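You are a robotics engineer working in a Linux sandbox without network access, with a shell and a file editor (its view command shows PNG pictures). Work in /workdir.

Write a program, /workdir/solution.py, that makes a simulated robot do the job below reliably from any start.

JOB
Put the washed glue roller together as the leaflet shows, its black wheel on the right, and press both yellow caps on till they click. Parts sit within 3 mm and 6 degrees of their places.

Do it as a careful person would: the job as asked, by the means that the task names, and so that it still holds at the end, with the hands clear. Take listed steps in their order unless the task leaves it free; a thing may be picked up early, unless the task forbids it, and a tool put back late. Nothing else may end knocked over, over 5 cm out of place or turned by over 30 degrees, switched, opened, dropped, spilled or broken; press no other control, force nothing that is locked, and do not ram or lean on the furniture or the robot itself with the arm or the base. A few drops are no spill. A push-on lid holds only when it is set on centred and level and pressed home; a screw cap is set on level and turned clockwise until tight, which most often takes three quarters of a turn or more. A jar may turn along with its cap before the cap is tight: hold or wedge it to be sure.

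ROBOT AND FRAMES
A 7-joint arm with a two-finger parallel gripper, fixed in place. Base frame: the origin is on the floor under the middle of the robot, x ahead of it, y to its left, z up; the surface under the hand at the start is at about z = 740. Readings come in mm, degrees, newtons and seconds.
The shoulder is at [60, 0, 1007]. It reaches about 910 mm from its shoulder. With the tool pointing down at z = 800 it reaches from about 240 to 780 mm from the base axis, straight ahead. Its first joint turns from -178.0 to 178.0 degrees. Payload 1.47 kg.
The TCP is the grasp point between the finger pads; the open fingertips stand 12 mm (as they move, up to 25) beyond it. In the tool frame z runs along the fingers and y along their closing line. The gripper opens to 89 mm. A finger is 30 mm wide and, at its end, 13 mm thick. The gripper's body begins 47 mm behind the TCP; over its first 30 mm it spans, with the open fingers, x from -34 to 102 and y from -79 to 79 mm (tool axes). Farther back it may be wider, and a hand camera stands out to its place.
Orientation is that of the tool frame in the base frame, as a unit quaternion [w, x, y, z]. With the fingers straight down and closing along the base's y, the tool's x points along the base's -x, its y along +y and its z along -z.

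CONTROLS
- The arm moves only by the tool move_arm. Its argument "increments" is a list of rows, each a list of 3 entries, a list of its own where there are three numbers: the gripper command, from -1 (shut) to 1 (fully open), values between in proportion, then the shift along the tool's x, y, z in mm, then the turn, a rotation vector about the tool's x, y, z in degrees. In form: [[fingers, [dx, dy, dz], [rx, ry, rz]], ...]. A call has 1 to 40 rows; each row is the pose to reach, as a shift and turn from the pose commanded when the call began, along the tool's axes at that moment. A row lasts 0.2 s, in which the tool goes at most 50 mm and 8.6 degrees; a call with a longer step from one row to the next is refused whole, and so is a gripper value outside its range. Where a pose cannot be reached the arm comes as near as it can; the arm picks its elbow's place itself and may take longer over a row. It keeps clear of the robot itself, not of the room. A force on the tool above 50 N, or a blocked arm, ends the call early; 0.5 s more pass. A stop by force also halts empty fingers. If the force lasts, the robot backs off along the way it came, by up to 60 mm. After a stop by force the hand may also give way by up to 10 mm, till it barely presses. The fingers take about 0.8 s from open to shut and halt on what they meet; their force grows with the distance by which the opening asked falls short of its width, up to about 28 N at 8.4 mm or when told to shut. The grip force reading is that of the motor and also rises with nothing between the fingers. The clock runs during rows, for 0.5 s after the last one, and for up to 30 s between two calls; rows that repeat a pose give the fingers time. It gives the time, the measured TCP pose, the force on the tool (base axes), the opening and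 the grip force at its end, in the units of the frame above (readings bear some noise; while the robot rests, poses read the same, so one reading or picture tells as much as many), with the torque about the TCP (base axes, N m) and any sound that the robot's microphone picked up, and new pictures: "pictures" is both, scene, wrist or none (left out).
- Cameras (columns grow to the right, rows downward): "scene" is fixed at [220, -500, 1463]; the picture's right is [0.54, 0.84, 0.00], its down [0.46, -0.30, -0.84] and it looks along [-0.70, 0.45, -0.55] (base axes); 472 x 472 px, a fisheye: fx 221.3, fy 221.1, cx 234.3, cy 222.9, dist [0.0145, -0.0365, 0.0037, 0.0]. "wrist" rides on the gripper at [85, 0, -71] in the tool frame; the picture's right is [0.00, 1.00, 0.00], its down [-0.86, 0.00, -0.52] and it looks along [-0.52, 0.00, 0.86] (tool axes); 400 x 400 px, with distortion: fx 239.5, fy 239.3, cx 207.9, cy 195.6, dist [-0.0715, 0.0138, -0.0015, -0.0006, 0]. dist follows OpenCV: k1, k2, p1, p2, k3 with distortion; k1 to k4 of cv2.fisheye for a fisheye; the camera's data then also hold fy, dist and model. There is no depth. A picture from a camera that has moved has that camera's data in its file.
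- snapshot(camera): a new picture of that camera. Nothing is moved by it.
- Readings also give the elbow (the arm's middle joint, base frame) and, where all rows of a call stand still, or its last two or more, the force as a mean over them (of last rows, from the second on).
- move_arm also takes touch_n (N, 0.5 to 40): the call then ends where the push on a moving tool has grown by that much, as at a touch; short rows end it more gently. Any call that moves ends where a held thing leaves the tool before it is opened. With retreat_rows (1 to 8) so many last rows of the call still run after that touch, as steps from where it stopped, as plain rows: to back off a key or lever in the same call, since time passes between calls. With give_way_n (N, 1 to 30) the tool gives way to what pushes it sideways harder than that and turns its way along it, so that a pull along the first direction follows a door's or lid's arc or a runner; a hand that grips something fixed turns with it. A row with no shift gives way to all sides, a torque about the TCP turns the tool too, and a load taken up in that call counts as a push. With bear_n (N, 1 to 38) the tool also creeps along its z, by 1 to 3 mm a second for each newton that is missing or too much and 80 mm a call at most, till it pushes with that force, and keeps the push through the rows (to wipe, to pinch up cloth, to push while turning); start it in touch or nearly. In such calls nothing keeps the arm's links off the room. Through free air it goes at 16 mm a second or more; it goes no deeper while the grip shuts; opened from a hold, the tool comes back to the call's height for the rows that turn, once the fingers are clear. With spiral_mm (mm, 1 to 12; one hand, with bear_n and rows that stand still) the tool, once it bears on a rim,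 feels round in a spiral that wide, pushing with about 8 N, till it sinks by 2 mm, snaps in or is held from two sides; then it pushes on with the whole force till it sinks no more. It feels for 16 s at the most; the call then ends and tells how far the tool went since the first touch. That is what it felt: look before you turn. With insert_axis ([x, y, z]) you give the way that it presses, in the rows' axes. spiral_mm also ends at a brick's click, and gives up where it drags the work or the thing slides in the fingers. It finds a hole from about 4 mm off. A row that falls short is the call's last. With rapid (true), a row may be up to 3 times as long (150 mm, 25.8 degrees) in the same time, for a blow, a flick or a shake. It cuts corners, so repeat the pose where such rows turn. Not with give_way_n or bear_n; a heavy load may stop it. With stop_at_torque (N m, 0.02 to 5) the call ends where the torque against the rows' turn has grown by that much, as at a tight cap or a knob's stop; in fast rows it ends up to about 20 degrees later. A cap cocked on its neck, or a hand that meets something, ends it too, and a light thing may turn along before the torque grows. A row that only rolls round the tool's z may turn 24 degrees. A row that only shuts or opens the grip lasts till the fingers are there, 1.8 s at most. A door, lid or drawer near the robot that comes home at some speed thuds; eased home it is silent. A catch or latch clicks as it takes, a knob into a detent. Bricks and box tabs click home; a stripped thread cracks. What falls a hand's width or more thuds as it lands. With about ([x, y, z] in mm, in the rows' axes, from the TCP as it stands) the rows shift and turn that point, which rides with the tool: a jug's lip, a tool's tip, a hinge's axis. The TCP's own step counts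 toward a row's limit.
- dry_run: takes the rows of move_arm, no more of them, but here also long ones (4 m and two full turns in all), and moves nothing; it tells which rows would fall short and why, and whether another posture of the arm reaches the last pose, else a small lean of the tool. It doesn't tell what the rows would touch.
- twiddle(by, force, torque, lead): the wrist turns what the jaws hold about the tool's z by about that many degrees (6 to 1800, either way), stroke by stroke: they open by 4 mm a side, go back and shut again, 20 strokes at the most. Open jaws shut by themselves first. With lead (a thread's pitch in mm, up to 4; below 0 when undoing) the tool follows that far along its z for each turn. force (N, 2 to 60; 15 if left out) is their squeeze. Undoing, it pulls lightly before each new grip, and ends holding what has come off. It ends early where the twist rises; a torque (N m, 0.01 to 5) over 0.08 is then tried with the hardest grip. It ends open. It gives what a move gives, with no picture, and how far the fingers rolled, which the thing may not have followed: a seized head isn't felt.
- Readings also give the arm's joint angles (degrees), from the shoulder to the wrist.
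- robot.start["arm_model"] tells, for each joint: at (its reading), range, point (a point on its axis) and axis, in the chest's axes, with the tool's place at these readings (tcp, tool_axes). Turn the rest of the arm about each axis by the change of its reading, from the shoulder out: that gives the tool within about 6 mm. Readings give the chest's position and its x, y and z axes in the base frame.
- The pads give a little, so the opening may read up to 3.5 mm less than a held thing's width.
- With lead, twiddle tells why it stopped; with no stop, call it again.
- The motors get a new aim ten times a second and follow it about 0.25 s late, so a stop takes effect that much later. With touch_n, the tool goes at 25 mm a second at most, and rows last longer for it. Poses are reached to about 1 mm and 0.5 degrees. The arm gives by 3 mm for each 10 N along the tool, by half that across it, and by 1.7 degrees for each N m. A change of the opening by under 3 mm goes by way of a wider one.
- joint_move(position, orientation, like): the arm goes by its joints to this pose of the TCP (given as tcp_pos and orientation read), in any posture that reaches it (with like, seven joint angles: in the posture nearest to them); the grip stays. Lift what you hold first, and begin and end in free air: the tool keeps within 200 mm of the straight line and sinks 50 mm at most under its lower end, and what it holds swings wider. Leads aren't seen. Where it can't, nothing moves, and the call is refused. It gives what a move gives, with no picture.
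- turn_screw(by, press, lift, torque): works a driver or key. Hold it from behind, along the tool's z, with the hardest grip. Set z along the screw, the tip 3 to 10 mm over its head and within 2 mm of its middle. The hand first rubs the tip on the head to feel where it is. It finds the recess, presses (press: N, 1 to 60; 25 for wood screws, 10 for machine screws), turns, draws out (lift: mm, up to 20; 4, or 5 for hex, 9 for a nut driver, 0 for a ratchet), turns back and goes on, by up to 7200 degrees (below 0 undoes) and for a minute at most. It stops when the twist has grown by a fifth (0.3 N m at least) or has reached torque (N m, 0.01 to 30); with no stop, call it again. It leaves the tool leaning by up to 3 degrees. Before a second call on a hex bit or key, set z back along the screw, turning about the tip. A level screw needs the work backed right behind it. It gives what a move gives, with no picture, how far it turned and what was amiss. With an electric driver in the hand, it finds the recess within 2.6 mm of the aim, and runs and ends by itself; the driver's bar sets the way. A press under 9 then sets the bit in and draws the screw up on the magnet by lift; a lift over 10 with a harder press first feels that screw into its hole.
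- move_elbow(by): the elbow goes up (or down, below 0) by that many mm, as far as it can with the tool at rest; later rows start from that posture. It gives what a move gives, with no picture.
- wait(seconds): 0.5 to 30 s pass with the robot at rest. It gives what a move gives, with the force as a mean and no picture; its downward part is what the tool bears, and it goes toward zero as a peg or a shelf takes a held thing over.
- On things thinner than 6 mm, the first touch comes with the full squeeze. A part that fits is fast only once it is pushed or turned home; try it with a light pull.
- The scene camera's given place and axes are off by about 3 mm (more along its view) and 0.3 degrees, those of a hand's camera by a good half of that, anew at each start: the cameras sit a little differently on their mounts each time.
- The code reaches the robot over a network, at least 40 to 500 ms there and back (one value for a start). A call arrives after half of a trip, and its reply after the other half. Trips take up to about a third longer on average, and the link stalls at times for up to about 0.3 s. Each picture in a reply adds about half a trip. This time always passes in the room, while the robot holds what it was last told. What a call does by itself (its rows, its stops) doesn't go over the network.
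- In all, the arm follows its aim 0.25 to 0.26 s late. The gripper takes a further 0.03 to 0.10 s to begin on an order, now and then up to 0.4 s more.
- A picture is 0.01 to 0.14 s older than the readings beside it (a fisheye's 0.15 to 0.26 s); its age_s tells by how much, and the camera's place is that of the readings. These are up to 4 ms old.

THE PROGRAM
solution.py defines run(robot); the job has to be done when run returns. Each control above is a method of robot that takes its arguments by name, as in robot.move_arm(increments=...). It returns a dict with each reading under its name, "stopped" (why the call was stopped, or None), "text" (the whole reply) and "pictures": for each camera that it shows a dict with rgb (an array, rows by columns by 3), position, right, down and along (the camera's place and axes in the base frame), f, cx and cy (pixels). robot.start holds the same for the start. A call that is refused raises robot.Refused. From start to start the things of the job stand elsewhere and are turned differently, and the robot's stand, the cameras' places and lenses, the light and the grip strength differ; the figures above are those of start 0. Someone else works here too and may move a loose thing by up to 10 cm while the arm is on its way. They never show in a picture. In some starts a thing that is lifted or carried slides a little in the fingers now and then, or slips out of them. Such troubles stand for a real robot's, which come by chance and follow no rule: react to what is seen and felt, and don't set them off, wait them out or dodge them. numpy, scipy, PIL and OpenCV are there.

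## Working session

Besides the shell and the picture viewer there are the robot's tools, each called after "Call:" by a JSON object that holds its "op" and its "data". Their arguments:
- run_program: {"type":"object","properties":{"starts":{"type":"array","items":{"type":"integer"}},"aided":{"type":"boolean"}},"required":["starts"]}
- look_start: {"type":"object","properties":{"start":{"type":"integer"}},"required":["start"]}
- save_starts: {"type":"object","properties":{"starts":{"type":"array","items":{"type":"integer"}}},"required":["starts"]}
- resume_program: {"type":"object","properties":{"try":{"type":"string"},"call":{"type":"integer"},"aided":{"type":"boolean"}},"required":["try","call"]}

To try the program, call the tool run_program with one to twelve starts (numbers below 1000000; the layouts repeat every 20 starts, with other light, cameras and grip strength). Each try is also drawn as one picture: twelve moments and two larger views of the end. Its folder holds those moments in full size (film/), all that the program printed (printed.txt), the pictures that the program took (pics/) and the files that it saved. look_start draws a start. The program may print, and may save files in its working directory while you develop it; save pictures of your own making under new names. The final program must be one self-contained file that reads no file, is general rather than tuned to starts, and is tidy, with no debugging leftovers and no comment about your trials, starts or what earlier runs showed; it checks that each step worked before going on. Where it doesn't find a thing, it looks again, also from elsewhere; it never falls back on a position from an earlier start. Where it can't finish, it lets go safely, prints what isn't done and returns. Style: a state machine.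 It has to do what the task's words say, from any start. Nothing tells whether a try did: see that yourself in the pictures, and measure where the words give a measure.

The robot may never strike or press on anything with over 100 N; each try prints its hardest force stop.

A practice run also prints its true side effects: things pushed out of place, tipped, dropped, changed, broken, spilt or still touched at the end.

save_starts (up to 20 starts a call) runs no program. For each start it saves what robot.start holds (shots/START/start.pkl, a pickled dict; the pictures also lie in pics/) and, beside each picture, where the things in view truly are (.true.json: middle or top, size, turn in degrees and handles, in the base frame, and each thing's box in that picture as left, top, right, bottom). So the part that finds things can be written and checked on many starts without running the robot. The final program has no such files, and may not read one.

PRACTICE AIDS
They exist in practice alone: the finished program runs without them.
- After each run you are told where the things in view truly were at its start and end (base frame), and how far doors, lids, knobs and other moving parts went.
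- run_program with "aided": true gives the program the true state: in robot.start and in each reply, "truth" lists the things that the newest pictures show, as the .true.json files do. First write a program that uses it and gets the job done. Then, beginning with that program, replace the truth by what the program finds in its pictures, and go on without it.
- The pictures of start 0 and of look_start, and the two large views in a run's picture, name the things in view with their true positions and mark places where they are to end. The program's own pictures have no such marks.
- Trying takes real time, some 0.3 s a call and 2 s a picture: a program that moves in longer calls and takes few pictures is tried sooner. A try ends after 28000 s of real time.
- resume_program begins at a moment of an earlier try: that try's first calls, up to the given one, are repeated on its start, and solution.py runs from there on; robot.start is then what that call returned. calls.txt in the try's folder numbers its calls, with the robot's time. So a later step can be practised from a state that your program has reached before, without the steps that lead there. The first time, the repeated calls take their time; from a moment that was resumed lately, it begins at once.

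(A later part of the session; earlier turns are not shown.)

```bash
cd /workdir && cat src/30_vision.py src/40_search.py
```

```text
# ---------------------------------------------------------------- seeing

CAMERA_IN_TOOL = shift(85.3, 0, -70.8) @ turn(y=-31.2) @ turn(z=90)
COLOURS = {     # hue and its spread, range of saturation, range of brightness
    "red": ((2, 13), (0.24, 2), (0.12, 9)),
    "yellow": ((46, 11), (0.5, 2), (0.35, 9)),
    "brass": ((46, 12), (0.45, 2), (0.12, 9)),
    "beech": ((34, 9), (0.22, 0.62), (0.6, 9)),
    "oak": ((26, 9), (0.27, 0.7), (0.5, 9)),
    "blue": ((222, 35), (0.15, 2), (0.12, 9)),
    "black": ((0, 200), (-1, 0.33), (-1, 0.68)),
    "grey": ((0, 200), (-1, 0.2), (0.5, 9)),
    "white": ((0, 200), (-1, 0.22), (1.28, 9)),
    "table": ((0, 200), (-1, 0.11), (0.5, 9)),
}


class View:
    """A wrist picture with the pose of the camera that took it."""

    def __init__(self, picture, tcp_position, opening, mount):
        self.data = picture
        self.smooth = cv2.GaussianBlur(picture["rgb"].astype(np.float32), (0, 0), 0.6)
        axes = Rotation.from_matrix(np.c_[picture["right"], picture["down"], picture["along"]]).as_matrix()
        self.tool = pose(picture["position"], axes) @ inverse(CAMERA_IN_TOOL)
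        self.tool[:3, 3] = (self.tool[:3, 3] + tcp_position) / 2
        self.mount = mount      # shared estimate of how the camera really sits on the hand
        self.jitter = np.zeros(6)
        self.fingers = gripper_shape(round(opening), as_seen=True)
        self.maps = {}

    @property
    def camera(self):
        return self.tool @ twist(self.jitter) @ CAMERA_IN_TOOL @ twist(self.mount)

    def project(self, points):
        local = apply(inverse(self.camera), points)
        return np.stack(self.lens(local[..., 0], local[..., 1], local[..., 2]), -1)

    def lens(self, right, down, along):
        k1, k2, p1, p2, k3 = map(float, self.data["dist"])
        along = np.maximum(along, 1.0)
        x, y = np.clip(right / along, -1.5, 1.5), np.clip(down / along, -1.5, 1.5)
        r = x * x + y * y
        gain = 1 + r * (k1 + r * (k2 + r * k3)) + 2 * (p1 * y + p2 * x)
        return (self.data["f"] * (x * gain + p2 * r) + self.data["cx"],
                self.data["fy"] * (y * gain + p1 * r) + self.data["cy"])

    def rays(self, pixels):
        d = self.data
        matrix = np.array([[d["f"], 0, d["cx"]], [0, d["fy"], d["cy"]], [0, 0, 1.0]])
        flat = cv2.undistortPoints(np.reshape(pixels, (-1, 1, 2)).astype(float), matrix, np.array(d["dist"], float))
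        return np.c_[flat[:, 0], np.ones(len(flat))] @ self.camera[:3, :3].T

    def spots(self, points, moves=np.eye(4)[None]):
        """For each move and each point, the index of its pixel in a flattened image."""
        height, width = self.smooth.shape[:2]
        local = (inverse(self.camera) @ moves)[:, :3].transpose(1, 0, 2).astype(np.float32)
        columns, rows = self.lens(*(local @ np.c_[points, np.ones(len(points))].T.astype(np.float32)))
        return (np.clip(rows + 0.5, 0, height - 1).astype(np.int32) * width
                + np.clip(columns + 0.5, 0, width - 1).astype(np.int32))

    def open_field(self):
        """1 where the picture shows the room, 0 on its border and on the hand."""
        height, width = self.smooth.shape[:2]
        pixels = np.stack(np.meshgrid(np.arange(2, width, 4), np.arange(2, height, 4)), -1).reshape(-1, 2)
        field = self.shows(self.camera[:3, 3] + 400 * self.rays(pixels), pixels).reshape(height // 4, width // 4)
        return cv2.resize(field.astype(np.float32), (width, height), interpolation=cv2.INTER_NEAREST)

    def hsv(self):
        """Hue, saturation and brightness, with the grey of the table as the measure."""
        rgb = self.smooth.reshape(-1, 3)
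        top = rgb.max(1)
        grey = rgb[(np.ptp(rgb, axis=1) < 0.17 * top) & (top > 65) & (top < 250)]
        grey = np.vstack([grey, np.full((300, 3), 130.0)])
        warmth = grey[:, 0] / grey[:, 2]
        grey = grey[warmth <= np.percentile(warmth, 45)]
        tint = np.median(grey / grey.mean(1, keepdims=True), 0) * np.percentile(grey.mean(1), 45)
        return cv2.cvtColor((self.smooth / tint).astype(np.float32), cv2.COLOR_RGB2HSV)

    def likeness(self, colour):
        """How well each pixel has that colour, from 0 to 1."""
        def within(value, low, high, soft):
            return np.clip(np.minimum(value - low, high - value) / soft + 0.5, 0, 1)

        if colour not in self.maps:
            (hue, spread), saturation, brightness = COLOURS[colour]
            h, s, v = np.moveaxis(self.hsv, 2, 0)
            self.maps[colour] = (within(wrap(h - hue), -spread, spread, 4) * within(s, *saturation, 0.08)
                                 * within(v, *brightness, 0.15) * self.open_field)
        return self.maps[colour]

    def edginess(self, reach):
        """For eight directions, how clear a colour step lies within so many pixels."""
        if reach not in self.maps:
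            dx, dy = (cv2.Sobel(self.smooth, cv2.CV_32F, *order, scale=1 / 8) for order in ((1, 0), (0, 1)))
            slopes = [norm(dx * n[0] + dy * n[1]) for n in map(direction, np.arange(8) * 22.5)]
            layers = []
            for k, slope in enumerate(slopes):
                step = np.maximum(slope - 1.5 * slopes[k - 4] - 1, 0).astype(np.float32)
                step = step / (step + 5) * cv2.erode(self.open_field, np.ones((5, 5)))
                discs = [cv2.getStructuringElement(cv2.MORPH_ELLIPSE, (2 * r + 1,) * 2) for r in (reach, reach // 2)]
                layers.append(sum(cv2.dilate(step, disc) for disc in discs) / 2)
            self.maps[reach] = np.array(layers)
        return self.maps[reach]

    def shows(self, points, pixels, others=()):
        """Which points lie in the picture, clear of the hand and of the other things."""
        height, width = self.smooth.shape[:2]
        clear = ((pixels > 4) & (pixels < (width - 5, 0.865 * height))).all(1)
        eye = self.camera[:3, 3]
        clear &= ~Thing(self.fingers, self.tool @ twist(self.jitter)).hides(eye, points, 1.2)
        for other in others:
            clear &= ~other.hides(eye, points, 0.4)
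        return clear

    def edges_of(self, thing, others=()):
        """The thing's visible edge points: in the base frame, as pixels, and their normals."""
        camera = self.camera
        eye = apply(inverse(thing.pose), camera[:3, 3])
        local, tangents = thing.shape.outline(eye)
        keep = ~thing.shape.hides(eye, local)
        points, ahead = apply(thing.pose, local[keep]), apply(thing.pose, (local + 0.2 * tangents)[keep])
        pixels = self.project(points)
        along = self.project(ahead) - pixels
        keep = self.shows(points, pixels, others) & (norm(along) > 10 / norm(points - camera[:3, 3]))
        return points[keep], pixels[keep], unit(along[keep])[:, ::-1] * (1, -1)

    def nearest_edges(self, pixels, normals, span):
        """Along each normal, the offset to the likeliest colour step, and that step's strength."""
        steps = np.arange(-span - 1, span + 1.01, 0.5)
        profile = 0
        for aside in (-1, 0, 1):
            spots = (pixels + aside * normals[:, ::-1] * (-1, 1))[:, None] + steps[:, None] * normals[:, None]
            profile = profile + cv2.remap(self.smooth, spots.astype(np.float32), None, cv2.INTER_CUBIC,
                                          borderMode=cv2.BORDER_REPLICATE) / 3
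        slope = norm(profile[:, 2:] - profile[:, :-2])
        inner, offsets = slope[:, 1:-1], steps[2:-2]
        peaks = (inner >= slope[:, :-2]) & (inner > slope[:, 2:])
        merit = peaks * np.minimum(inner, 20 + 0.3 * inner) * np.exp(-(offsets / span) ** 2)
        best, rows = merit.argmax(1), np.arange(len(pixels))
        a, b, c = (slope[rows, best + k] for k in range(3))
        found = merit.max(1) > 0
        return offsets[best] + found * 0.25 * (a - c) / np.minimum(a - 2 * b + c, -1e-6), found * b


def fit(things, views, others=(), spans=(4, 3, 2, 1.5, 1.5), calibrate=False):
    """Move the things, within their slack, until their edges lie on those of the pictures.

    With several views each one's pose may give by its reading noise; with calibrate, the
    camera's mount is estimated too.
    """
    first = [thing.pose for thing in things]
    jitter = (0.45, 0.45, 0.45, 0.07, 0.07, 0.07) if len(views) > 1 else (1e-3,) * 6
    mount = (2, 2, 2, 0.25, 0.25, 0.25) if calibrate else (1e-3,) * 6
    stiffness = 1 / np.concatenate([t.slack for t in things] + [jitter] * len(views) + [mount]).astype(float) ** 2
    axes = block_diag(*[t.slack_axes for t in things for _ in range(2)], np.eye(6 * len(views) + 6))
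    prior = axes * stiffness @ axes.T

    def levers(gradient, arms):
        return np.c_[gradient, np.radians(np.cross(arms, gradient))]

    for span in spans:
        moved = [np.r_[t.position - p[:3, 3], untwist(t.pose @ inverse(p))[3:]] for t, p in zip(things, first)]
        state = np.concatenate(moved + [v.jitter * (len(views) > 1) for v in views] + [views[0].mount * calibrate])
        normal, pull = prior.copy(), -prior @ state
        for i, thing in enumerate(things):
            found = clear = thing.seen = 0
            for j, view in enumerate(views):
                points, pixels, normals = view.edges_of(thing, [t for t in (*things, *others) if t is not thing])
                if len(points) < 3:
                    continue
                offsets, strength = view.nearest_edges(pixels, normals, span)
                weights = np.clip((strength - 2.5) / 10, 0, 1) / (1 + (offsets / (0.35 * span)) ** 2) ** 2
                found += np.sum(np.clip((strength - 2) / 4, 0, 1) * (np.abs(offsets) < 0.9))
                clear += np.sum(strength / (strength + 15) * np.exp(-offsets ** 2))
                thing.seen += len(points)
                camera = view.camera
                gradient = np.stack([((view.project(points + 0.01 * e) - pixels) * normals).sum(1) / 0.01
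                                     for e in (X, Y, Z)], 1)
                rows = np.zeros((len(points), len(prior)))
                rows[:, 6 * i:6 * i + 6] = levers(gradient, points - thing.position)
                for column, seat in ((6 * (len(things) + j), view.tool), (len(prior) - 6, camera)):
                    rows[:, column:column + 6] = -levers(gradient @ seat[:3, :3], apply(inverse(seat), points))
                normal += rows.T @ (rows * weights[:, None])
                pull += rows.T @ (weights * offsets)
            thing.support, thing.clarity = found / max(thing.seen, 1), clear / max(thing.seen, 1)
        steps = np.linalg.solve(normal, pull).reshape(-1, 6)
        for thing, step in zip(things, steps):
            thing.pose = pose(thing.position + step[:3], (turn(*step[3:]) @ thing.pose)[:3, :3])
        if len(views) > 1:
            for view, step in zip(views, steps[len(things):]):
                view.jitter = view.jitter + step
        if calibrate:
            views[0].mount += steps[-1]




# ---------------------------------------------------------------- searching

def thinned(points, count):
    return np.linspace(0, len(points) - 1, min(count, len(points))).astype(int)


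def tolerance(shape):
    """How coarsely a shape may be searched for."""
    return 12.0 if shape is LEAFLET else 3.0


def colour_marks(thing, view, others, edges):
    """Visible points with the colour they should have: on the thing, on its mark, and round it."""
    camera, shape, gap = view.camera, thing.shape, 2 * tolerance(thing.shape)
    eye = camera[:3, 3]
    marks = []
    for colour, local in ((shape.colour, shape.patches), ("black", shape.black_patches)):
        points = apply(thing.pose, local)
        points = points[~thing.hides(eye, points, -0.3) & view.shows(points, view.project(points), others)]
        marks.append((points[thinned(points, 30)], view.likeness(colour)))
    points, _, normals = edges
    keep = thinned(points, 40)
    aside = gap * normals[keep] @ camera[:3, :2].T
    halo = np.vstack([points[keep] + aside, points[keep] - aside])
    if shape.colour == "grey":
        around = np.maximum(view.likeness("grey"), view.likeness("red"))
    else:
        around = view.open_field - view.likeness(shape.colour)
    return marks + [(halo[~thing.hides(eye, eye + 3 * (halo - eye), 0.6 * gap)], around)]


def agreement(thing, views, others, moves=np.eye(4)[None]):
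    """How well edges and colours agree with the thing after each of the moves (in the base frame)."""
    sums, counts = np.zeros((2, 4, len(moves)))
    for view in views:
        edges = points, _, normals = view.edges_of(thing, others)
        if len(points) < 8:
            continue
        keep = thinned(points, 70)
        layers = np.round(np.degrees(np.arctan2(normals[keep, 1], normals[keep, 0])) / 22.5).astype(int) % 8
        reach = tolerance(thing.shape) * view.data["f"] / norm(thing.position - view.camera[:3, 3])
        outline = points[keep], view.edginess(int(np.clip(round(reach), 1, 7)))
        for k, (marks, image) in enumerate([outline] + colour_marks(thing, view, others, edges)):
            spots = view.spots(marks, moves)
            counts[k] += view.open_field.take(spots).sum(1)
            sums[k] += image.take(spots + (0 if k else layers * view.open_field.size)).sum(1)
    edge, inner = sums[0] / (counts[0] + 12), sums[1] / (counts[1] + 1)
    black, halo = (sums[2:] + 1) / (counts[2:] + 1)
    return edge, (0.05 + 0.95 * inner) * (0.4 + 0.6 * black) * (0.2 + 0.8 * halo)


def credit(thing, views, others):
    """How sure it is that a fitted thing is there, from 0 to 1."""
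    return thing.support * thing.seen / (thing.seen + 8) * agreement(thing, views, others)[1][0]


def overlaps(thing, others):
    """Whether a thing would stand deep inside one of the others."""
    points = apply(thing.pose, thing.shape.shell)
    return any(other.shape.clearance(apply(inverse(other.pose), points), 1.0) < -5 for other in others)


def best_views(position, views, others, count):
    """The views that show most of what lies round a place, the sharpest first."""
    ring = position + np.array([radius * direction(a) for a in range(0, 360, 45) for radius in (20, 60)])
    merits = [view.shows(ring, view.project(ring), others).mean() / norm(position - view.camera[:3, 3]) for view in views]
    return [views[i] for i in np.argsort(merits)[::-1][:count] if merits[i] > 0.3 * max(merits)]


CELL = 6.0
GRID = np.stack(np.meshgrid(np.arange(-300, 1100, CELL), np.arange(-700, 1100, CELL), [TABLE]), -1)[:, :, 0]


def from_above(views, images, height, others):
    """The mean of the views' images, laid out on the grid at that height over the table."""
    points = GRID.reshape(-1, 3) + height * Z
    total, shown = np.zeros(len(points)), np.zeros(len(points))
    for view, image in zip(views, images):
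        spots = view.spots(points)[0]
        field = view.open_field.take(spots) > 0
        for other in others:
            field[field] = ~other.hides(view.camera[:3, 3], points[field], 1.0)
        total += image.take(spots) * field
        shown += field
    return (total / np.maximum(shown, 1)).reshape(GRID.shape[:2]).astype(np.float32)


def table_top(views):
    """Which cells of the grid lie on the table: the hull of the largest grey stretch."""
    grey = from_above(views, [view.likeness("table") for view in views], 0, ()) > 0.7
    grey = cv2.morphologyEx(grey.astype(np.uint8), cv2.MORPH_OPEN, np.ones((7, 7)))
    contours, _ = cv2.findContours(grey, cv2.RETR_EXTERNAL, cv2.CHAIN_APPROX_SIMPLE)
    if contours:
        cv2.fillConvexPoly(grey, cv2.convexHull(max(contours, key=cv2.contourArea)), 2)
    return grey == 2


def likely_places(shape, views, others, region, count):
    """Places within a region of the grid where the shape's colour gathers, the likeliest first."""
    images = [view.likeness(shape.colour) for view in views]
    if shape.colour == "grey":
        images = [cv2.erode(image, np.ones((5, 5))) * view.edginess(1).max(0) for image, view in zip(images, views)]
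    height = apply(shape.rests[0], shape.patches)[:, 2].mean()
    share = region * from_above(views, [cv2.dilate(image, np.ones((3, 3))) for image in images], height, others)
    size = min(shape.radius, 150) / CELL
    share = cv2.GaussianBlur(share, (0, 0), 0.4 * size) - 0.7 * cv2.GaussianBlur(share, (0, 0), 1.2 * size)
    places = []
    while len(places) < count and share.max() > 0.005:
        place = GRID[np.unravel_index(share.argmax(), share.shape)] + height * Z
        places.append(place)
        share[norm(GRID + height * Z - place) < max(0.45 * shape.radius, 20)] = 0
    return places


def search_at(shape, place, rest, views, others):
    """The best fitting pose of a shape that lies in one way near a place, as a thing with its credit."""
    views = best_views(place, views, others, 3)
    step = 1.3 * tolerance(shape)
    offsets = step * np.arange(-2 - shape.radius // (4 * step), 3 + shape.radius // (4 * step))
    moves = np.array([shift(x, y) for x in offsets for y in offsets])
    middle = apply(rest, shape.patches).mean(0) * (1, 1, 0)
    symmetric = any((rest @ twin @ inverse(rest))[2, 2] > 0.99 for twin in shape.twins[1:])
    yaws = np.arange(0, 180 if symmetric else 360, min(15.0, np.degrees(2.6 * tolerance(shape) / shape.radius)))
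    if shape is LEAFLET:
        yaws = azimuth(place) - 90 + yaws[yaws < 130] - 65
    guesses = []
    for yaw in yaws:
        at = shift(*place[:2], TABLE) @ turn(z=yaw) @ shift(*-middle) @ rest
        scores = np.multiply(*agreement(Thing(shape, at), views[:2], others, moves))
        guesses.append((scores.max(), moves[scores.argmax()] @ at))
    peaks = [g for k, g in enumerate(guesses) if g[0] >= max(guesses[k - 1][0], guesses[(k + 1) % len(guesses)][0])]
    things = [Thing(shape, at) for _, at in sorted(peaks, key=lambda g: -g[0])[:2]]
    for thing in things:
        fit([thing], views, others, spans=(12, 8, 6, 4, 3, 2, 1.5) if shape is LEAFLET else (6, 4, 3, 2, 1.5, 1.5))
        thing.credit = credit(thing, views, others) * (not overlaps(thing, others))
    return max(things, key=lambda thing: thing.credit)


def search(shape, views, others, region, rests=None, enough=0.6):
    """The most credible thing of that shape within a region of the grid, or None."""
    best = None
    for place in likely_places(shape, views, others, region, 6):
        for rest in rests or shape.rests:
            thing = search_at(shape, place, rest, views, others)
            if best is None or thing.credit > best.credit:
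                best = thing
        if best.credit > enough:
            break
    return best
```

```bash
cd /workdir && cat src/45_plan.py src/50_arm.py
```

```text
# ---------------------------------------------------------------- planning

UPPER_ARM, FOREARM, FOREARM_DROOP, WRIST_OFFSET, HAND_LENGTH = 297.7, 351.2, 12.75, 76.0, 247.0
LET_GO = 5.0        # how much wider than a part the fingers open to leave it
TILTS = (0, 6, -6, 12, -12, 18, -18, 24, -24, 30, -30, 37, -37, 45, -45, 53, -53, 60, -60)

# A grasp as planned: the tool's pose, the part's pose in the hand, where it is to go, how far above
# that it is let go, how wide its faces are apart, and how much wider the fingers open on the way in.
Plan = collections.namedtuple("Plan", "tool hold goal drop width spare cost")
NO_PLAN = Plan(None, None, None, 0, 0, 0, np.inf)


def lean_of(tool):
    return float(np.degrees(np.arccos(np.clip(-tool[2, 2], -1, 1))))


def wrist_of(tool):
    """The wrist's place from the shoulder with the elbow up, and how far the hand is bent down there."""
    along = tool[:3, 2]
    flange = tool[:3, 3] - HAND_LENGTH * along - SHOULDER
    outward = unit(flange * (1, 1, 0))
    forearm, bend = outward, 90.0
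    for _ in range(3):
        wrist = flange - np.sign(bend) * WRIST_OFFSET * unit(forearm - (forearm @ along) * along)
        span = norm(wrist)
        inner = np.arccos(np.clip((FOREARM ** 2 + span ** 2 - UPPER_ARM ** 2) / (2 * FOREARM * span), -1, 1))
        pitch = np.arcsin(wrist[2] / span) - inner - np.radians(FOREARM_DROOP)
        forearm = np.cos(pitch) * outward + np.sin(pitch) * Z
        bend = np.degrees(pitch - np.arctan2(along[2], along @ outward))
    return wrist, bend


def strain(tool):
    """How awkward a pose is for the arm; infinite where it is out of reach."""
    wrist, bend = wrist_of(tool)
    roll = abs(wrap(yaw_and_lean(tool)[0] - azimuth(tool[:3, 3])))
    if norm(wrist[:2]) < 130 or not 225 < norm(wrist) < 640 or roll > 160:
        return np.inf
    return max(0, (roll - 100) / 40) ** 2 + max(0, (norm(wrist) - 605) / 25) ** 2 + min(max(0, (15 - bend) / 10), 4)


@functools.cache
def hand_points(opening):
    """Points on the fingers and on the body of the hand."""
    shape = gripper_shape(opening)
    fine, coarse = shape.skin(3.0), shape.skin(12.0)
    return fine[fine[:, 2] > -17], coarse[coarse[:, 2] <= -17]


def room_for(tools, opening, things, limit=5.0, load=None):
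    """The least clearance, up to a limit, of the hand and its load at these poses.

    It is below 0 also where they meet the table. The leaflet counts as nearer than it is.
    """
    least = limit
    clouds = [(points, points.mean(0), norm(points - points.mean(0)).max())
              for points in (*hand_points(round(opening)), load) if points is not None]
    for tool, (points, middle, radius) in itertools.product(tools, clouds):
        least = min(least, 20 * ((points @ tool[2, :3]).min() + tool[2, 3] - TABLE))
        for thing in things:
            berth = 8.0 * (thing.shape is LEAFLET)
            relative = inverse(thing.pose) @ tool
            low, high = thing.shape.bounds
            centre = apply(relative, middle)
            if least > 0 and norm(centre - np.clip(centre, low, high)) < radius + limit + berth:
                least = min(least, thing.shape.clearance(apply(relative, points), limit + berth) - berth)
        if least <= 0:
            break
    return least


def grasps(part):
    """All ways to set the fingers on a part as it lies: the tool's pose, the width and a cost."""
    across, back = np.meshgrid(np.linspace(-15, 15, 31), np.linspace(-30, 0, 31))
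    for grip in part.shape.grips:
        closing = part.pose[:3, grip.axis]
        if abs(closing[2]) > 0.65:
            continue
        down = unit(closing[2] * closing - Z)
        for tilt, (j, sink) in itertools.product(TILTS, enumerate(grip.sinks)):
            cosine, sine, _ = direction(tilt)
            depth = back * cosine - across * sine
            touching = depth > depth.max() - sink - grip.rise
            offset = (-(across * cosine + back * sine)[touching].mean(), 0, sink - depth.max())
            for sign, (i, anchor) in itertools.product((1, -1), enumerate(grip.anchors)):
                upright = pose(apply(part.pose, anchor), np.c_[sign * np.cross(closing, down), sign * closing, down])
                tool = upright @ shift(*offset) @ turn(y=tilt) @ shift(z=-reach_of_tips(grip.width))
                yield tool, grip.width, grip.cost + 0.3 * i + 0.5 * j


def way_in(tool, width, part, things):
    """What it costs the hand to get to a grasp and lift off, and the spare opening that it takes."""
    least = room_for([shift(z=up) @ tool for up in (0, 15, 40)], width, things)
    best = (np.inf, 0)
    if least > 1 and room_for([tool], width + 6, [part]) > 1:
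        for spare in (20, 14, 9):
            room = min(least, room_for([tool @ shift(z=-back) for back in (0, 8, 20, 45)], min(width + spare, 89), things))
            if room > 1:
                best = min(best, (0.08 * (20 - spare) + 0.5 * max(0, 4 - room), spare))
            if room >= min(least, 4):
                break
    return best


def way_out(tool, width, things, drops):
    """What it costs the hand to let go at that pose and leave, and the drop that it takes."""
    best = (np.inf, 0)
    for drop in sorted(drops, reverse=True):
        at = shift(z=drop) @ tool
        room = room_for([at @ shift(z=-back) for back in (0, 15)], width + LET_GO, things, 3.0)
        if room < 0.3:
            break
        best = min(best, (0.12 * drop + 0.4 * (3 - room), drop))
    if best[0] < np.inf and room_for([shift(z=best[1] + up) @ tool for up in (10, 25, 50)], width + LET_GO, things) < 0.3:
        return np.inf, 0
    return best


def plan_move(part, goals, things, drops=(0,), shunned=()):
    """The best grasp that takes a part to one of the goals, each a pose with a cost.

    Where there is none, the plan's cost is infinite.
    """
    options = []
    for tool, width, cost in grasps(part):
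        cost += (lean_of(tool) / 25) ** 2 + strain(tool) + strain(tool @ shift(z=-70))
        cost += sum(4 for other in shunned if norm(untwist(inverse(other) @ tool)) < 20)
        hold = inverse(part.pose) @ tool
        for goal, extra in goals if cost < np.inf else ():
            lean = lean_of(goal @ hold)
            if lean < 62:
                options.append((cost + extra + (lean / 16) ** 2, tool, width, goal, goal @ hold))
    best, entries, patience = NO_PLAN, {}, 150
    for cost, tool, width, goal, end in sorted(options, key=lambda option: option[0]):
        patience -= best is not NO_PLAN
        if cost > best.cost or not patience:
            break
        if id(tool) not in entries:
            entries[id(tool)] = way_in(tool, width, part, things)
        entry, spare = entries[id(tool)]
        if cost + entry < best.cost:
            cost += strain(end) + strain(shift(z=100) @ end) / 2
        if cost + entry < best.cost:
            leaving, drop = way_out(end, width, things, drops)
            if cost + entry + leaving < best.cost:
                best = Plan(tool, inverse(tool) @ part.pose, goal, drop, width, spare, cost + entry + leaving)
    return best


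def canted(part):
    """The part as it would stand if the closing fingers tipped it a little onto one edge."""
    for axis, angle in itertools.product(part.pose[:3, :3].T, (13, -13)):
        if abs(axis[2]) < 0.3:
            at = pose(part.position, (turn(*angle * axis) @ part.pose)[:3, :3])
            yield Thing(part.shape, shift(z=bottom_of(part.shape, part.pose) - bottom_of(part.shape, at)) @ at)


def bottom_of(shape, at):
    return apply(at, shape.shell)[:, 2].min()


def likenesses(shape, at):
    """The poses in which a shape looks the same as at that one."""
    rolls = range(-30, 31, 10) if shape.rolls else (0,)
    return [at @ twin @ turn(x=roll) for twin in shape.twins for roll in rolls]


def levelled(shape, at):
    """The same pose, a roller being rolled so that its y lies level."""
    if not shape.rolls or abs(at[2, 0]) > 0.95:
        return at
    y = unit(np.cross(Z, at[:3, 0]))
    return pose(at[:3, 3], np.c_[at[:3, 0], y, np.cross(at[:3, 0], y)])


def viewpoint(target, yaw, distance, slant):
    """The tool pose whose camera looks at the target, so far off the vertical, from the heading yaw."""
    tool = hand((0, 0, 0), yaw) @ turn(y=31.2 - slant)
    camera = tool @ CAMERA_IN_TOOL
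    return shift(*(target - distance * camera[:3, 2] - camera[:3, 3])) @ tool


def viewpoints(target, distance, count, things, blinds, taken=()):
    """Clear tool poses that show the target past the blinds from different sides."""
    ring = target + np.array([15 * direction(angle) + 8 * Z for angle in range(0, 360, 60)])
    options = []
    for roll, slant, farther in itertools.product(range(-135, 136, 30), (31, 16, 0, -15), (0, 50, 110)):
        tool = viewpoint(target, azimuth(target) + roll, distance + farther, slant)
        cost = strain(tool) + (31 - slant) / 30 + farther / 50 + abs(roll) / 200
        if cost < np.inf:
            eye = (tool @ CAMERA_IN_TOOL)[:3, 3]
            hidden = np.any([np.zeros(len(ring))] + [blind.hides(eye, ring, 1.0) for blind in blinds], 0)
            options.append((cost + 6 * hidden.mean(), unit(target - eye), tool))
    chosen, sights = [], [unit(target - view.camera[:3, 3]) for view in taken]
    while options and len(chosen) < count:
        options.sort(key=lambda o: o[0] + 6 * sum(max(0, 0.75 - norm(o[1] - sight)) for sight in sights))
        _, sight, tool = options.pop(0)
        if room_for([tool], 89, things, 20.0) > 15:
            chosen.append(tool)
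            sights.append(sight)
    return sorted(chosen, key=lambda tool: wrap(yaw_and_lean(tool)[0] - azimuth(target)))


# ---------------------------------------------------------------- moving

HEADROOM = 135.0        # over the table, for whatever the arm swings across it


def polar(tool):
    """Azimuth, radius, height, roll and lean of the tool, as seen from the shoulder."""
    angle = azimuth(tool[:3, 3])
    roll, lean = yaw_and_lean(turn(z=-angle) @ tool)
    return np.r_[angle, norm((tool[:3, 3] - SHOULDER)[:2]), tool[2, 3], roll, lean[:2]]


def from_polar(p):
    return shift(*SHOULDER[:2]) @ turn(z=p[0]) @ hand((p[1], 0, p[2]), p[3], (*p[4:], 0))


def way(start, goal, step=40.0, last_joint=0.0):
    """Poses a row apart that swing round the shoulder, the wrist rolling the way it has room for."""
    a, b = polar(start), polar(goal)
    roll = wrap(b[3] - a[3])
    a[3] = b[3] - roll if abs(roll) < 20 else wrap(a[3] + last_joint) - last_joint
    rough = [from_polar(p) for p in np.linspace(a, b, 7)]
    moves = np.array([untwist(inverse(p) @ q) for p, q in zip(rough, rough[1:])])
    count = 1 + int(6 * max(norm(moves[:, :3]).max() / step, norm(moves[:, 3:]).max() / 7.5))
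    return [from_polar(p) for p in np.linspace(a, b, count + 1)[1:]]


def raised(tool, height, pull=0.0):
    """The tool at that height or more, pulled toward the shoulder and kept within easy reach."""
    p = polar(tool)
    p[1:3] = max(p[1] - pull, min(p[1], 330)), max(p[2], height)
    for _ in range(30):
        span = norm(wrist_of(from_polar(p))[0])
        p[1] += 8 * (int(span < 235) - int(span > 630))
    return from_polar(p)


def route(start, goal, opening, things, load=None):
    """The stops of the lowest way up, across and down that has room; None if there is none."""
    points = np.vstack([hand_points(round(opening))[0]] + ([] if load is None else [load]))
    floor = TABLE + HEADROOM - min((points @ tool[2, :3]).min() for tool in (start, goal))
    best = (0.0, None)
    for higher, pull in sorted(itertools.product((0, 60, 130, 190), (0, 50, 120)), key=sum):
        up, over = (raised(tool, floor + higher, pull) for tool in (start, goal))
        room = room_for(way(up, over, 25.0), opening, things, 20.0, load)
        if room > best[0]:
            legs = way(start, up, 20.0)[1:] + way(over, goal, 20.0)[:-1]
            room = min(room, 5 * room_for(legs, opening, things, 4.0, load))
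        if room > best[0]:
            best = (room, [up, over, goal])
        if room >= 20:
            break
    return best[1]


class Arm:
    """The robot. Each move is worked out from the measured pose, so errors do not add up."""

    def __init__(self, robot):
        self.robot, self.reading = robot, robot.start
        self.grip = 1.0
        self.mount = np.zeros(6)
        self.clicks = 0

    @property
    def tool(self):
        w, x, y, z = self.reading["orientation"]
        return pose(self.reading["tcp_pos"], Rotation.from_quat([x, y, z, w]).as_matrix())

    @property
    def opening(self):
        return self.reading["gripper_width"]

    def follow(self, start, poses, **options):
        """Go through the poses, one to a row. Returns why the arm stopped early, or None."""
        while poses:
            batch, poses = poses[:20], poses[20:]
            steps = [untwist(inverse(start) @ p) for p in batch]
            rows = [[self.grip, step[:3].tolist(), step[3:].tolist()] for step in steps]
            self.reading = self.robot.move_arm(increments=rows, **options)
            self.clicks += any(line.startswith("heard") and ("snap" in line or "click" in line)
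                               for line in self.reading["text"].splitlines())
            if self.reading["stopped"] or "out of reach" in self.reading["text"]:
                return self.reading["stopped"] or "out of reach"
            start = batch[-1]
        return None

    def go(self, goal, step=40.0, start=None, **options):
        start = self.tool if start is None else start
        return self.follow(start, way(start, goal, step, self.reading["joint angles"][6]) + [goal], **options)

    def stay(self, rows, **options):
        return self.follow(self.tool, [self.tool] * rows, **options)

    def open_to(self, opening):
        self.grip = float(np.clip(opening / 44.5 - 1, -1, 1))
        self.stay(3)

    def look(self):
        picture = self.robot.snapshot(camera="wrist")["pictures"]["wrist"]
        return View(picture, self.tool[:3, 3], self.opening, self.mount)
```

```bash
cd /workdir && cat src/60_job.py
```

```text
# ---------------------------------------------------------------- the job

# A step of the leaflet: the part's seat in the frame, its place in the rack, how far above the seat
# it meets its guides, the heights at which it may be let go, its top, and the push that seats it.
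Step = collections.namedtuple("Step", "name shape seat in_rack entry drops top push")
STEPS = (
    Step("trough", TROUGH, (0, 0, 26), None, 94, (0,), -11, 8),
    Step("wiper", WIPER, (0, 24.5, 74), (0, 74, 34), 58, (0, 10, 20), 26, 8),
    Step("brass roller", BRASS, (0, 0, 56), (0, -80, 38), 54, range(0, 28, 3), 20, 0),
    Step("rubber roller", RUBBER, (0, 0, 88), (0, 0, 34), 22, (0, 3, 6), 12, 0),
    Step("right cap", CAP, (72, 0, 109), None, 7, (0,), 9.4, 20),
    Step("left cap", CAP, (-72, 0, 109), None, 7, (0,), 9.4, 20),
    Step("shelf", SHELF, (0, -56, 71), None, 9, (0, 2, 4), 4.7, 8),
)
WIDE_SPANS = (8, 6, 4, 3, 2, 1.5, 1.5)
SURE, LIKELY = 0.45, 0.2        # credits
MOST_TROUBLES = 4               # in one step


class Trouble(Exception):
    """Something did not work; the message tells what."""


def refit(thing, views, others, slack=None, at=None, spans=WIDE_SPANS):
    """A copy of the thing, fitted to the views from its own or another pose, with its credit."""
    copy = Thing(thing.shape, thing.pose if at is None else at, slack or thing.slack, thing.slack_axes)
    fit([copy], views, others, spans)
    copy.credit = credit(copy, views, others)
    return copy


def misfit(shape, at, goal):
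    """How far a pose is from the nearest one that looks like the goal, in mm and degrees."""
    errors = [untwist(inverse(levelled(shape, goal @ twin)) @ levelled(shape, at)) for twin in shape.twins]
    error = min(errors, key=lambda e: norm(e[3:]))
    return norm(error[:3]), norm(error[3:])


class Assembly:
    """A state machine: each state is a method that returns the next one."""

    def __init__(self, robot):
        self.arm = Arm(robot)
        self.ahead = azimuth(self.arm.tool[:3, 3])
        self.frame = self.rack = self.leaflet = None
        self.views = []             # of the last survey
        self.table = None           # the cells of the grid that lie on the table
        self.loose = {}             # for each step to come, its part where last seen
        self.done = []
        self.plan = NO_PLAN
        self.staging = False        # whether the plan only sets the part down for a better grip
        self.hold = None            # the part's pose in the hand
        self.clarity = 0.0          # how clearly it was seen there
        self.origin = None          # where it was picked up
        self.clicked = False
        self.shunned = []           # grasps that failed
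        self.troubles = 0

    def run(self):
        state = self.survey
        while state:
            try:
                state = state()
            except (Trouble, self.arm.robot.Refused) as trouble:
                print(f"{self.step.name}: {trouble}")
                self.troubles += 1
                state = None if state == self.give_up else self.recover if self.troubles < MOST_TROUBLES else self.give_up
        missing = [step.name for step in STEPS if step not in self.done]
        print("Not done: " + ", ".join(missing) if missing else "The glue roller is put together.")

    # ------------------------------------------------------------ what is known

    @property
    def step(self):
        return next((step for step in STEPS if step not in self.done), STEPS[-1])

    def seat(self, step):
        return self.frame.pose @ shift(*step.seat)

    def seated(self):
        return [Thing(step.shape, self.seat(step)) for step in self.done]

    def things(self, but=None):
        """All that is known to stand on the table."""
        known = [self.frame, self.rack, self.leaflet, *self.loose.values()]
        return [thing for thing in known if thing is not None and thing is not but] + self.seated()

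    def near(self, position, distance):
        return self.table & (norm((GRID - position)[..., :2]) < distance)

    def free_spots(self, part):
        """Places near a part, in easy reach, with bare table all round."""
        bare = from_above(self.views, [view.likeness("table") for view in self.views], 0, ()) > 0.6
        bare = bare & self.table | (norm((GRID - part.position)[..., :2]) < part.shape.radius + 10)
        for thing in self.things(but=part):
            bare &= norm((GRID - thing.position)[..., :2]) > min(thing.shape.radius, 130)
        room = CELL * cv2.distanceTransform(bare.astype(np.uint8), cv2.DIST_L2, 3) - part.shape.radius
        reach = norm((GRID - SHOULDER)[..., :2])
        merit = 4 * np.minimum(room, 60) - np.abs(reach - 500) - 0.3 * norm(GRID - part.position)
        merit[room < 5] = -np.inf
        spots = []
        while len(spots) < 3 and merit.max() > -np.inf:
            spots.append(GRID[np.unravel_index(merit.argmax(), merit.shape)])
            merit[norm(GRID - spots[-1]) < 70] = -np.inf
        return spots

    # ------------------------------------------------------------ moves and looks

    def feel(self, goal, step=40.0, **options):
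        """Move toward a pose; tells whether a touch ended the move."""
        stopped = self.arm.go(goal, step, **options)
        self.check_hold()
        if stopped == "out of reach":
            raise Trouble("a pose is out of reach")
        return bool(stopped)

    def move(self, goal, step=40.0, **options):
        if self.feel(goal, step, **options):
            raise Trouble("the hand met something on its way")

    def check_hold(self):
        if self.hold is not None and self.arm.opening < 0.5 * self.plan.width:
            below = pose((*(self.arm.tool @ self.hold)[:2, 3], TABLE)) @ self.step.shape.rests[0]
            self.hold, self.loose[self.step] = None, Thing(self.step.shape, below)
            raise Trouble("it slipped out of the fingers")

    def travel(self, goal, but=None):
        load = None if self.hold is None else apply(self.hold, self.step.shape.shell)
        stops = route(self.arm.tool, goal, self.arm.opening, self.things(but), load)
        if stops is None:
            raise Trouble("there is no clear way")
        for stop in stops:
            if stop is goal or norm(untwist(inverse(self.arm.tool) @ stop)) > 6 < norm(untwist(inverse(goal) @ stop)):
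                self.move(stop)

    def look_round(self, target, distance, count, blinds, taken=()):
        """The views already taken of a place, and so many more from other sides."""
        views = list(taken)
        if self.arm.grip < 1:
            self.arm.open_to(89)
        for tool in viewpoints(target, distance, count, self.things(), blinds, taken):
            self.travel(tool)
            views.append(self.arm.look())
        if not views:
            raise Trouble("there is no place to look from")
        return views

    def in_hand(self, view, others):
        """The held part as a view shows it. Where it has slid between the pads, the hold is renewed."""
        part = Thing(self.step.shape, view.tool @ self.hold, (1.5, 0.7, 1.5, 1, 2, 1), view.tool[:3, :3])
        seen = refit(part, [view], others)
        if seen.clarity < 0.85 * self.clarity or norm(seen.position - part.position) > 1.5:
            slides = [view.tool @ shift(x, 0, z) @ shift(z=15) @ turn(y=tilt) @ shift(z=-15) @ self.hold
                      for x, z, tilt in itertools.product((0, -5, 5), (0, -4, 4, 8), (0, -7, 7))]
            slid = max((refit(part, [view], others, (3, 0.7, 3, 1, 6, 1), at) for at in slides),
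                       key=lambda thing: thing.clarity * (1 - 0.005 * norm(thing.position - seen.position)))
            seen = slid if slid.clarity > 1.1 * seen.clarity else seen
            self.hold, self.clarity = inverse(view.tool) @ seen.pose, seen.clarity
        return seen

    def aim(self, lift, rounds):
        """By sight, bring the held part so far above its seat."""
        goal_in_frame = inverse(self.frame.pose) @ self.plan.goal
        for left in range(rounds, 0, -1):
            view = self.arm.look()
            others = self.things(but=self.frame)
            part = self.in_hand(view, others + [self.frame])
            frame = refit(self.frame, [view], others + [part], (4, 4, 1, 0.08, 0.08, 2))
            if frame.support < 0.55 or norm(frame.position - self.frame.position) > 6:
                raise Trouble("the frame is not where it was")
            goal = shift(z=lift) @ frame.pose @ goal_in_frame
            error = untwist(inverse(part.pose) @ goal)
            if part.shape.rolls:
                goal = goal @ turn(x=-error[3])
                error[3] = 0
            off = goal[:3, 3] - part.position
            if norm(off[:2]) < 0.6 and abs(off[2]) < 3 and norm(error[3:]) * part.shape.radius < 50:
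                return
            self.move(goal @ inverse(part.pose) @ view.tool, 10.0, start=view.tool)

    def lift(self):
        """How far the held part is above its goal."""
        return (self.arm.tool @ self.hold)[2, 3] - self.plan.goal[2, 3]

    def sink(self, depth, touch):
        return self.feel(shift(z=-depth) @ self.arm.tool, 3.0, touch_n=touch)

    def bear(self, force, **options):
        self.arm.stay(6, bear_n=force, insert_axis=(-Z @ self.arm.tool[:3, :3]).tolist(), **options)
        self.check_hold()

    def rise(self, by):
        self.move(raised(self.arm.tool, self.arm.tool[2, 3] + by), 10.0, touch_n=12)

    def let_go(self):
        self.hold = None
        self.arm.open_to(self.arm.opening + LET_GO + 0.5)

    # ------------------------------------------------------------ states

    def survey(self):
        """Look along the table from high up, to both sides as far as it goes."""
        def look_at(angle):
            self.move(viewpoint(SHOULDER * (1, 1, 0) + 520 * direction(angle) + TABLE * Z, angle, 490, 0))
            self.views.append(self.arm.look())
            return self.views[-1]

        self.move(raised(self.arm.tool, 1100))
        self.arm.open_to(89)
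        self.views = []
        middle = self.ahead + 9 * (self.troubles % 3)
        first = look_at(middle)
        for side in (1, -1):
            view = first
            for angle in middle + side * np.array([27, 54, 81]):
                strip = SHOULDER * (1, 1, 0) + TABLE * Z + np.arange(350, 750, 10)[:, None] * direction(angle - 10 * side)
                if view.likeness("table").take(view.spots(strip)).mean() < 0.08 or abs(angle) > 150:
                    break
                view = look_at(angle)
        self.table = table_top(self.views) & (norm((GRID - SHOULDER)[..., :2]) < 950)
        self.leaflet = self.leaflet or search(LEAFLET, self.views, [], self.table)
        frame = search(FRAME, self.views, [self.leaflet] * bool(self.leaflet), self.table)
        if frame is None or frame.credit < LIKELY:
            raise Trouble("the frame is not to be seen")
        self.frame = frame
        return self.calibrate

    def calibrate(self):
        """Fix the frame's pose and the camera's mount from four sides."""
        views = self.look_round(self.frame.position + 50 * Z, 235, 4, [self.leaflet] * bool(self.leaflet))
        fit([self.frame], views, self.things(but=self.frame), WIDE_SPANS, calibrate=len(views) > 2)
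        if self.frame.support < 0.6:
            raise Trouble("the frame is not where it was")
        return self.take_stock

    def take_stock(self):
        """Find the rack and all loose parts in the pictures of the survey."""
        region = self.near(self.frame.position, 550)
        self.loose = {}
        if self.rack is None:
            self.rack = search(RACK, self.views, self.things(), region)
        for step in sorted((s for s in STEPS if s not in self.done), key=lambda s: (not s.in_rack, s.shape is TROUGH)):
            if step.in_rack and self.rack and not (step is self.step and self.troubles):
                self.loose[step] = Thing(step.shape, self.rack.pose @ shift(*step.in_rack))
                continue
            for rests in (step.shape.rests[:1], step.shape.rests):
                part = search(step.shape, self.views, self.things(), region, rests, SURE)
                if part and part.credit > (LIKELY / 2 if rests is step.shape.rests else SURE):
                    self.loose[step] = part
                    break
        return self.locate

    def locate(self):
        """Look at this step's part from close by."""
        guess = self.loose.get(self.step)
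        if guess is None:
            raise Trouble("it is not to be seen")
        shape, others = guess.shape, self.things(but=guess)
        views = []
        for distance in (240, 300):
            views = self.look_round(guess.position, distance, 2, others, views)
            part = refit(guess, views, others, Thing.ON_TABLE)
            if part.credit < SURE:
                found = search(shape, views, others, self.near(guess.position, 140), enough=SURE)
                part = max(part, found or part, key=lambda thing: thing.credit)
            tilted = refit(part, views, others, Thing.FREE)
            if tilted.credit > part.credit + 0.03 and np.hypot(*misfit(shape, tilted.pose, part.pose)) > 2:
                part = tilted
            if part.credit > SURE:
                break
        if part.credit < LIKELY:
            del self.loose[self.step]
            raise Trouble("it is not where it was")
        part.pose, part.slack = levelled(shape, part.pose), Thing.ON_TABLE
        self.loose[self.step] = part
        return self.choose_grasp

    def choose_grasp(self):
        """Plan to take the part straight to its seat, or else to where it can be gripped better."""
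        step, part = self.step, self.loose[self.step]
        others = self.things(but=part)
        goals = [(goal, 0) for goal in likenesses(step.shape, self.seat(step))]
        self.plan, self.staging = plan_move(part, goals, others, step.drops, self.shunned), False
        if self.plan.cost > 14:
            rests = step.shape.rests[1:2] if step.shape.rolls else () if step.shape is WIPER else step.shape.rests
            goals = [(shift(*spot) @ turn(z=yaw) @ rest @ twin, 0.5 * i + 30 * (k > 0))
                     for i, spot in enumerate(self.free_spots(part)) for yaw in range(0, 360, 30)
                     for k, rest in enumerate(rests) for twin in step.shape.twins]
            staged = plan_move(part, goals, others, (0,), self.shunned)
            if staged is NO_PLAN and self.plan is NO_PLAN:
                staged = min((plan_move(tipped, goals, others, (0,), self.shunned) for tipped in canted(part)),
                             key=lambda plan: plan.cost, default=NO_PLAN)
            if staged.cost + 10 < self.plan.cost:
                self.plan, self.staging = staged, True
        if self.plan is NO_PLAN:
            raise Trouble("the hand has no room to grip it")
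        return self.pick

    def pick(self):
        part, plan = self.loose[self.step], self.plan
        others, grasp = self.things(but=part), inverse(part.pose) @ plan.tool
        self.shunned.append(plan.tool)
        self.travel(plan.tool @ shift(z=-70))
        self.arm.open_to(plan.width + plan.spare)
        for back in (22, 0):
            view = self.arm.look()
            seen = refit(part, [view], others, (5, 5, 0.3, 0.08, 0.08, 4))
            if seen.credit < 0.5 * self.loose[self.step].credit:
                raise Trouble("it is not where it was")
            part = seen
            self.move(part.pose @ grasp @ shift(z=-back), 5.0, start=view.tool, touch_n=5)
        self.origin = self.arm.tool
        self.arm.open_to(0)
        if not max(0.5 * plan.width, plan.width - 4) < self.arm.opening < plan.width + 2:
            self.arm.open_to(plan.width + plan.spare)
            raise Trouble("the fingers did not close on it")
        self.hold, self.clarity, self.clicked = plan.hold, np.inf, False
        del self.loose[self.step]
        self.rise(45)
        self.in_hand(self.arm.look(), others)
        return self.set_down if self.staging else self.carry

    def set_down(self):
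        """Stand the part on the free spot of the plan."""
        goal = self.plan.goal
        self.travel(shift(z=25) @ goal @ inverse(self.hold))
        self.in_hand(self.arm.look(), self.things())
        self.move(shift(z=15) @ goal @ inverse(self.hold))
        self.sink(20, 3)
        self.let_go()
        self.loose[self.step] = Thing(self.step.shape, goal)
        self.rise(40)
        return self.locate

    def carry(self):
        """Bring the part over the frame, then down to just above its guides."""
        hover = self.step.entry + 4
        above = max(hover + 8, TABLE + HEADROOM - 10 - bottom_of(self.step.shape, self.plan.goal))
        self.travel(shift(z=above) @ self.plan.goal @ inverse(self.hold))
        self.aim(hover, 6)
        return self.insert

    def insert(self):
        """Lower the part by feel to where it is let go; a cap is pushed on till it clicks."""
        step, drop, clicks = self.step, self.plan.drop, self.arm.clicks
        for _ in range(1 if step.push else 6):
            if self.lift() > drop + 1.5:
                self.sink(self.lift() - drop + 2 * (drop == 0), 4 if step.push else 6)
        if step.shape is TROUGH and self.lift() > 10:
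            raise Trouble("it did not go in")
        if step.push and (self.lift() > drop + 1 or step.shape is CAP):
            self.bear(step.push, spiral_mm=2.5)
        self.clicked = self.arm.clicks > clicks
        if self.lift() > drop + 4.5:
            raise Trouble("it did not go in")
        self.let_go()
        self.rise(TABLE + HEADROOM + 25 - self.arm.tool[2, 3])
        return self.press if step.shape is CAP and not self.clicked else self.check

    def press(self):
        """Press the part home with the shut fingertips."""
        step, clicks = self.step, self.arm.clicks
        top = self.seat(step)[:3, 3] + (step.top + reach_of_tips(0)) * Z
        tools = [hand(top, heading(self.frame.pose[:3, 0]) + yaw) for yaw in range(0, 360, 90)]
        tool = min(tools, key=lambda t: strain(t) - room_for([t], 0, self.things()))
        self.arm.open_to(0)
        self.travel(shift(z=20) @ tool)
        self.move(shift(z=14) @ tool, 10.0, touch_n=4)
        self.sink(18, 4)
        self.bear(30 if step.shape is CAP else 8)
        self.clicked |= self.arm.clicks > clicks
        self.rise(TABLE + HEADROOM + 25 - self.arm.tool[2, 3])
        return self.check

    def check(self):
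        """See from two sides that the part sits in its place."""
        step, others = self.step, self.things()
        seat = self.seat(step)
        views = self.look_round(seat[:3, 3], 215, 2, others)
        part = Thing(step.shape, seat)
        self.frame = refit(self.frame, views, self.things(but=self.frame) + [part])
        part = refit(part, views, self.things(), (4, 4, 4, 5, 5, 5))
        off, turned = misfit(step.shape, part.pose, self.seat(step))
        if part.credit < LIKELY or off > 2.8 or turned > 5:
            self.loose[step] = part
            raise Trouble("it does not sit in its place")
        self.done.append(step)
        self.troubles, self.shunned = 0, []
        return self.withdraw if len(self.done) == len(STEPS) else self.locate

    def recover(self):
        """Get clear, then take the step up again from what is known."""
        if self.hold is not None:
            self.rise(max(10, self.step.entry + 12 - self.lift()))
            return self.set_down if self.staging else self.carry
        self.rise(max(10, TABLE + HEADROOM + 25 - self.arm.tool[2, 3]))
        return self.locate if self.step in self.loose else self.survey

    def give_up(self):
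        """Put back what the hand holds."""
        if self.hold is not None:
            self.travel(shift(z=30) @ self.origin)
            self.sink(33, 4)
            self.let_go()
            self.rise(60)
        return self.withdraw

    def withdraw(self):
        self.arm.go(raised(self.arm.tool, 1050, 60))
        return None


def run(robot):
    Assembly(robot).run()
```

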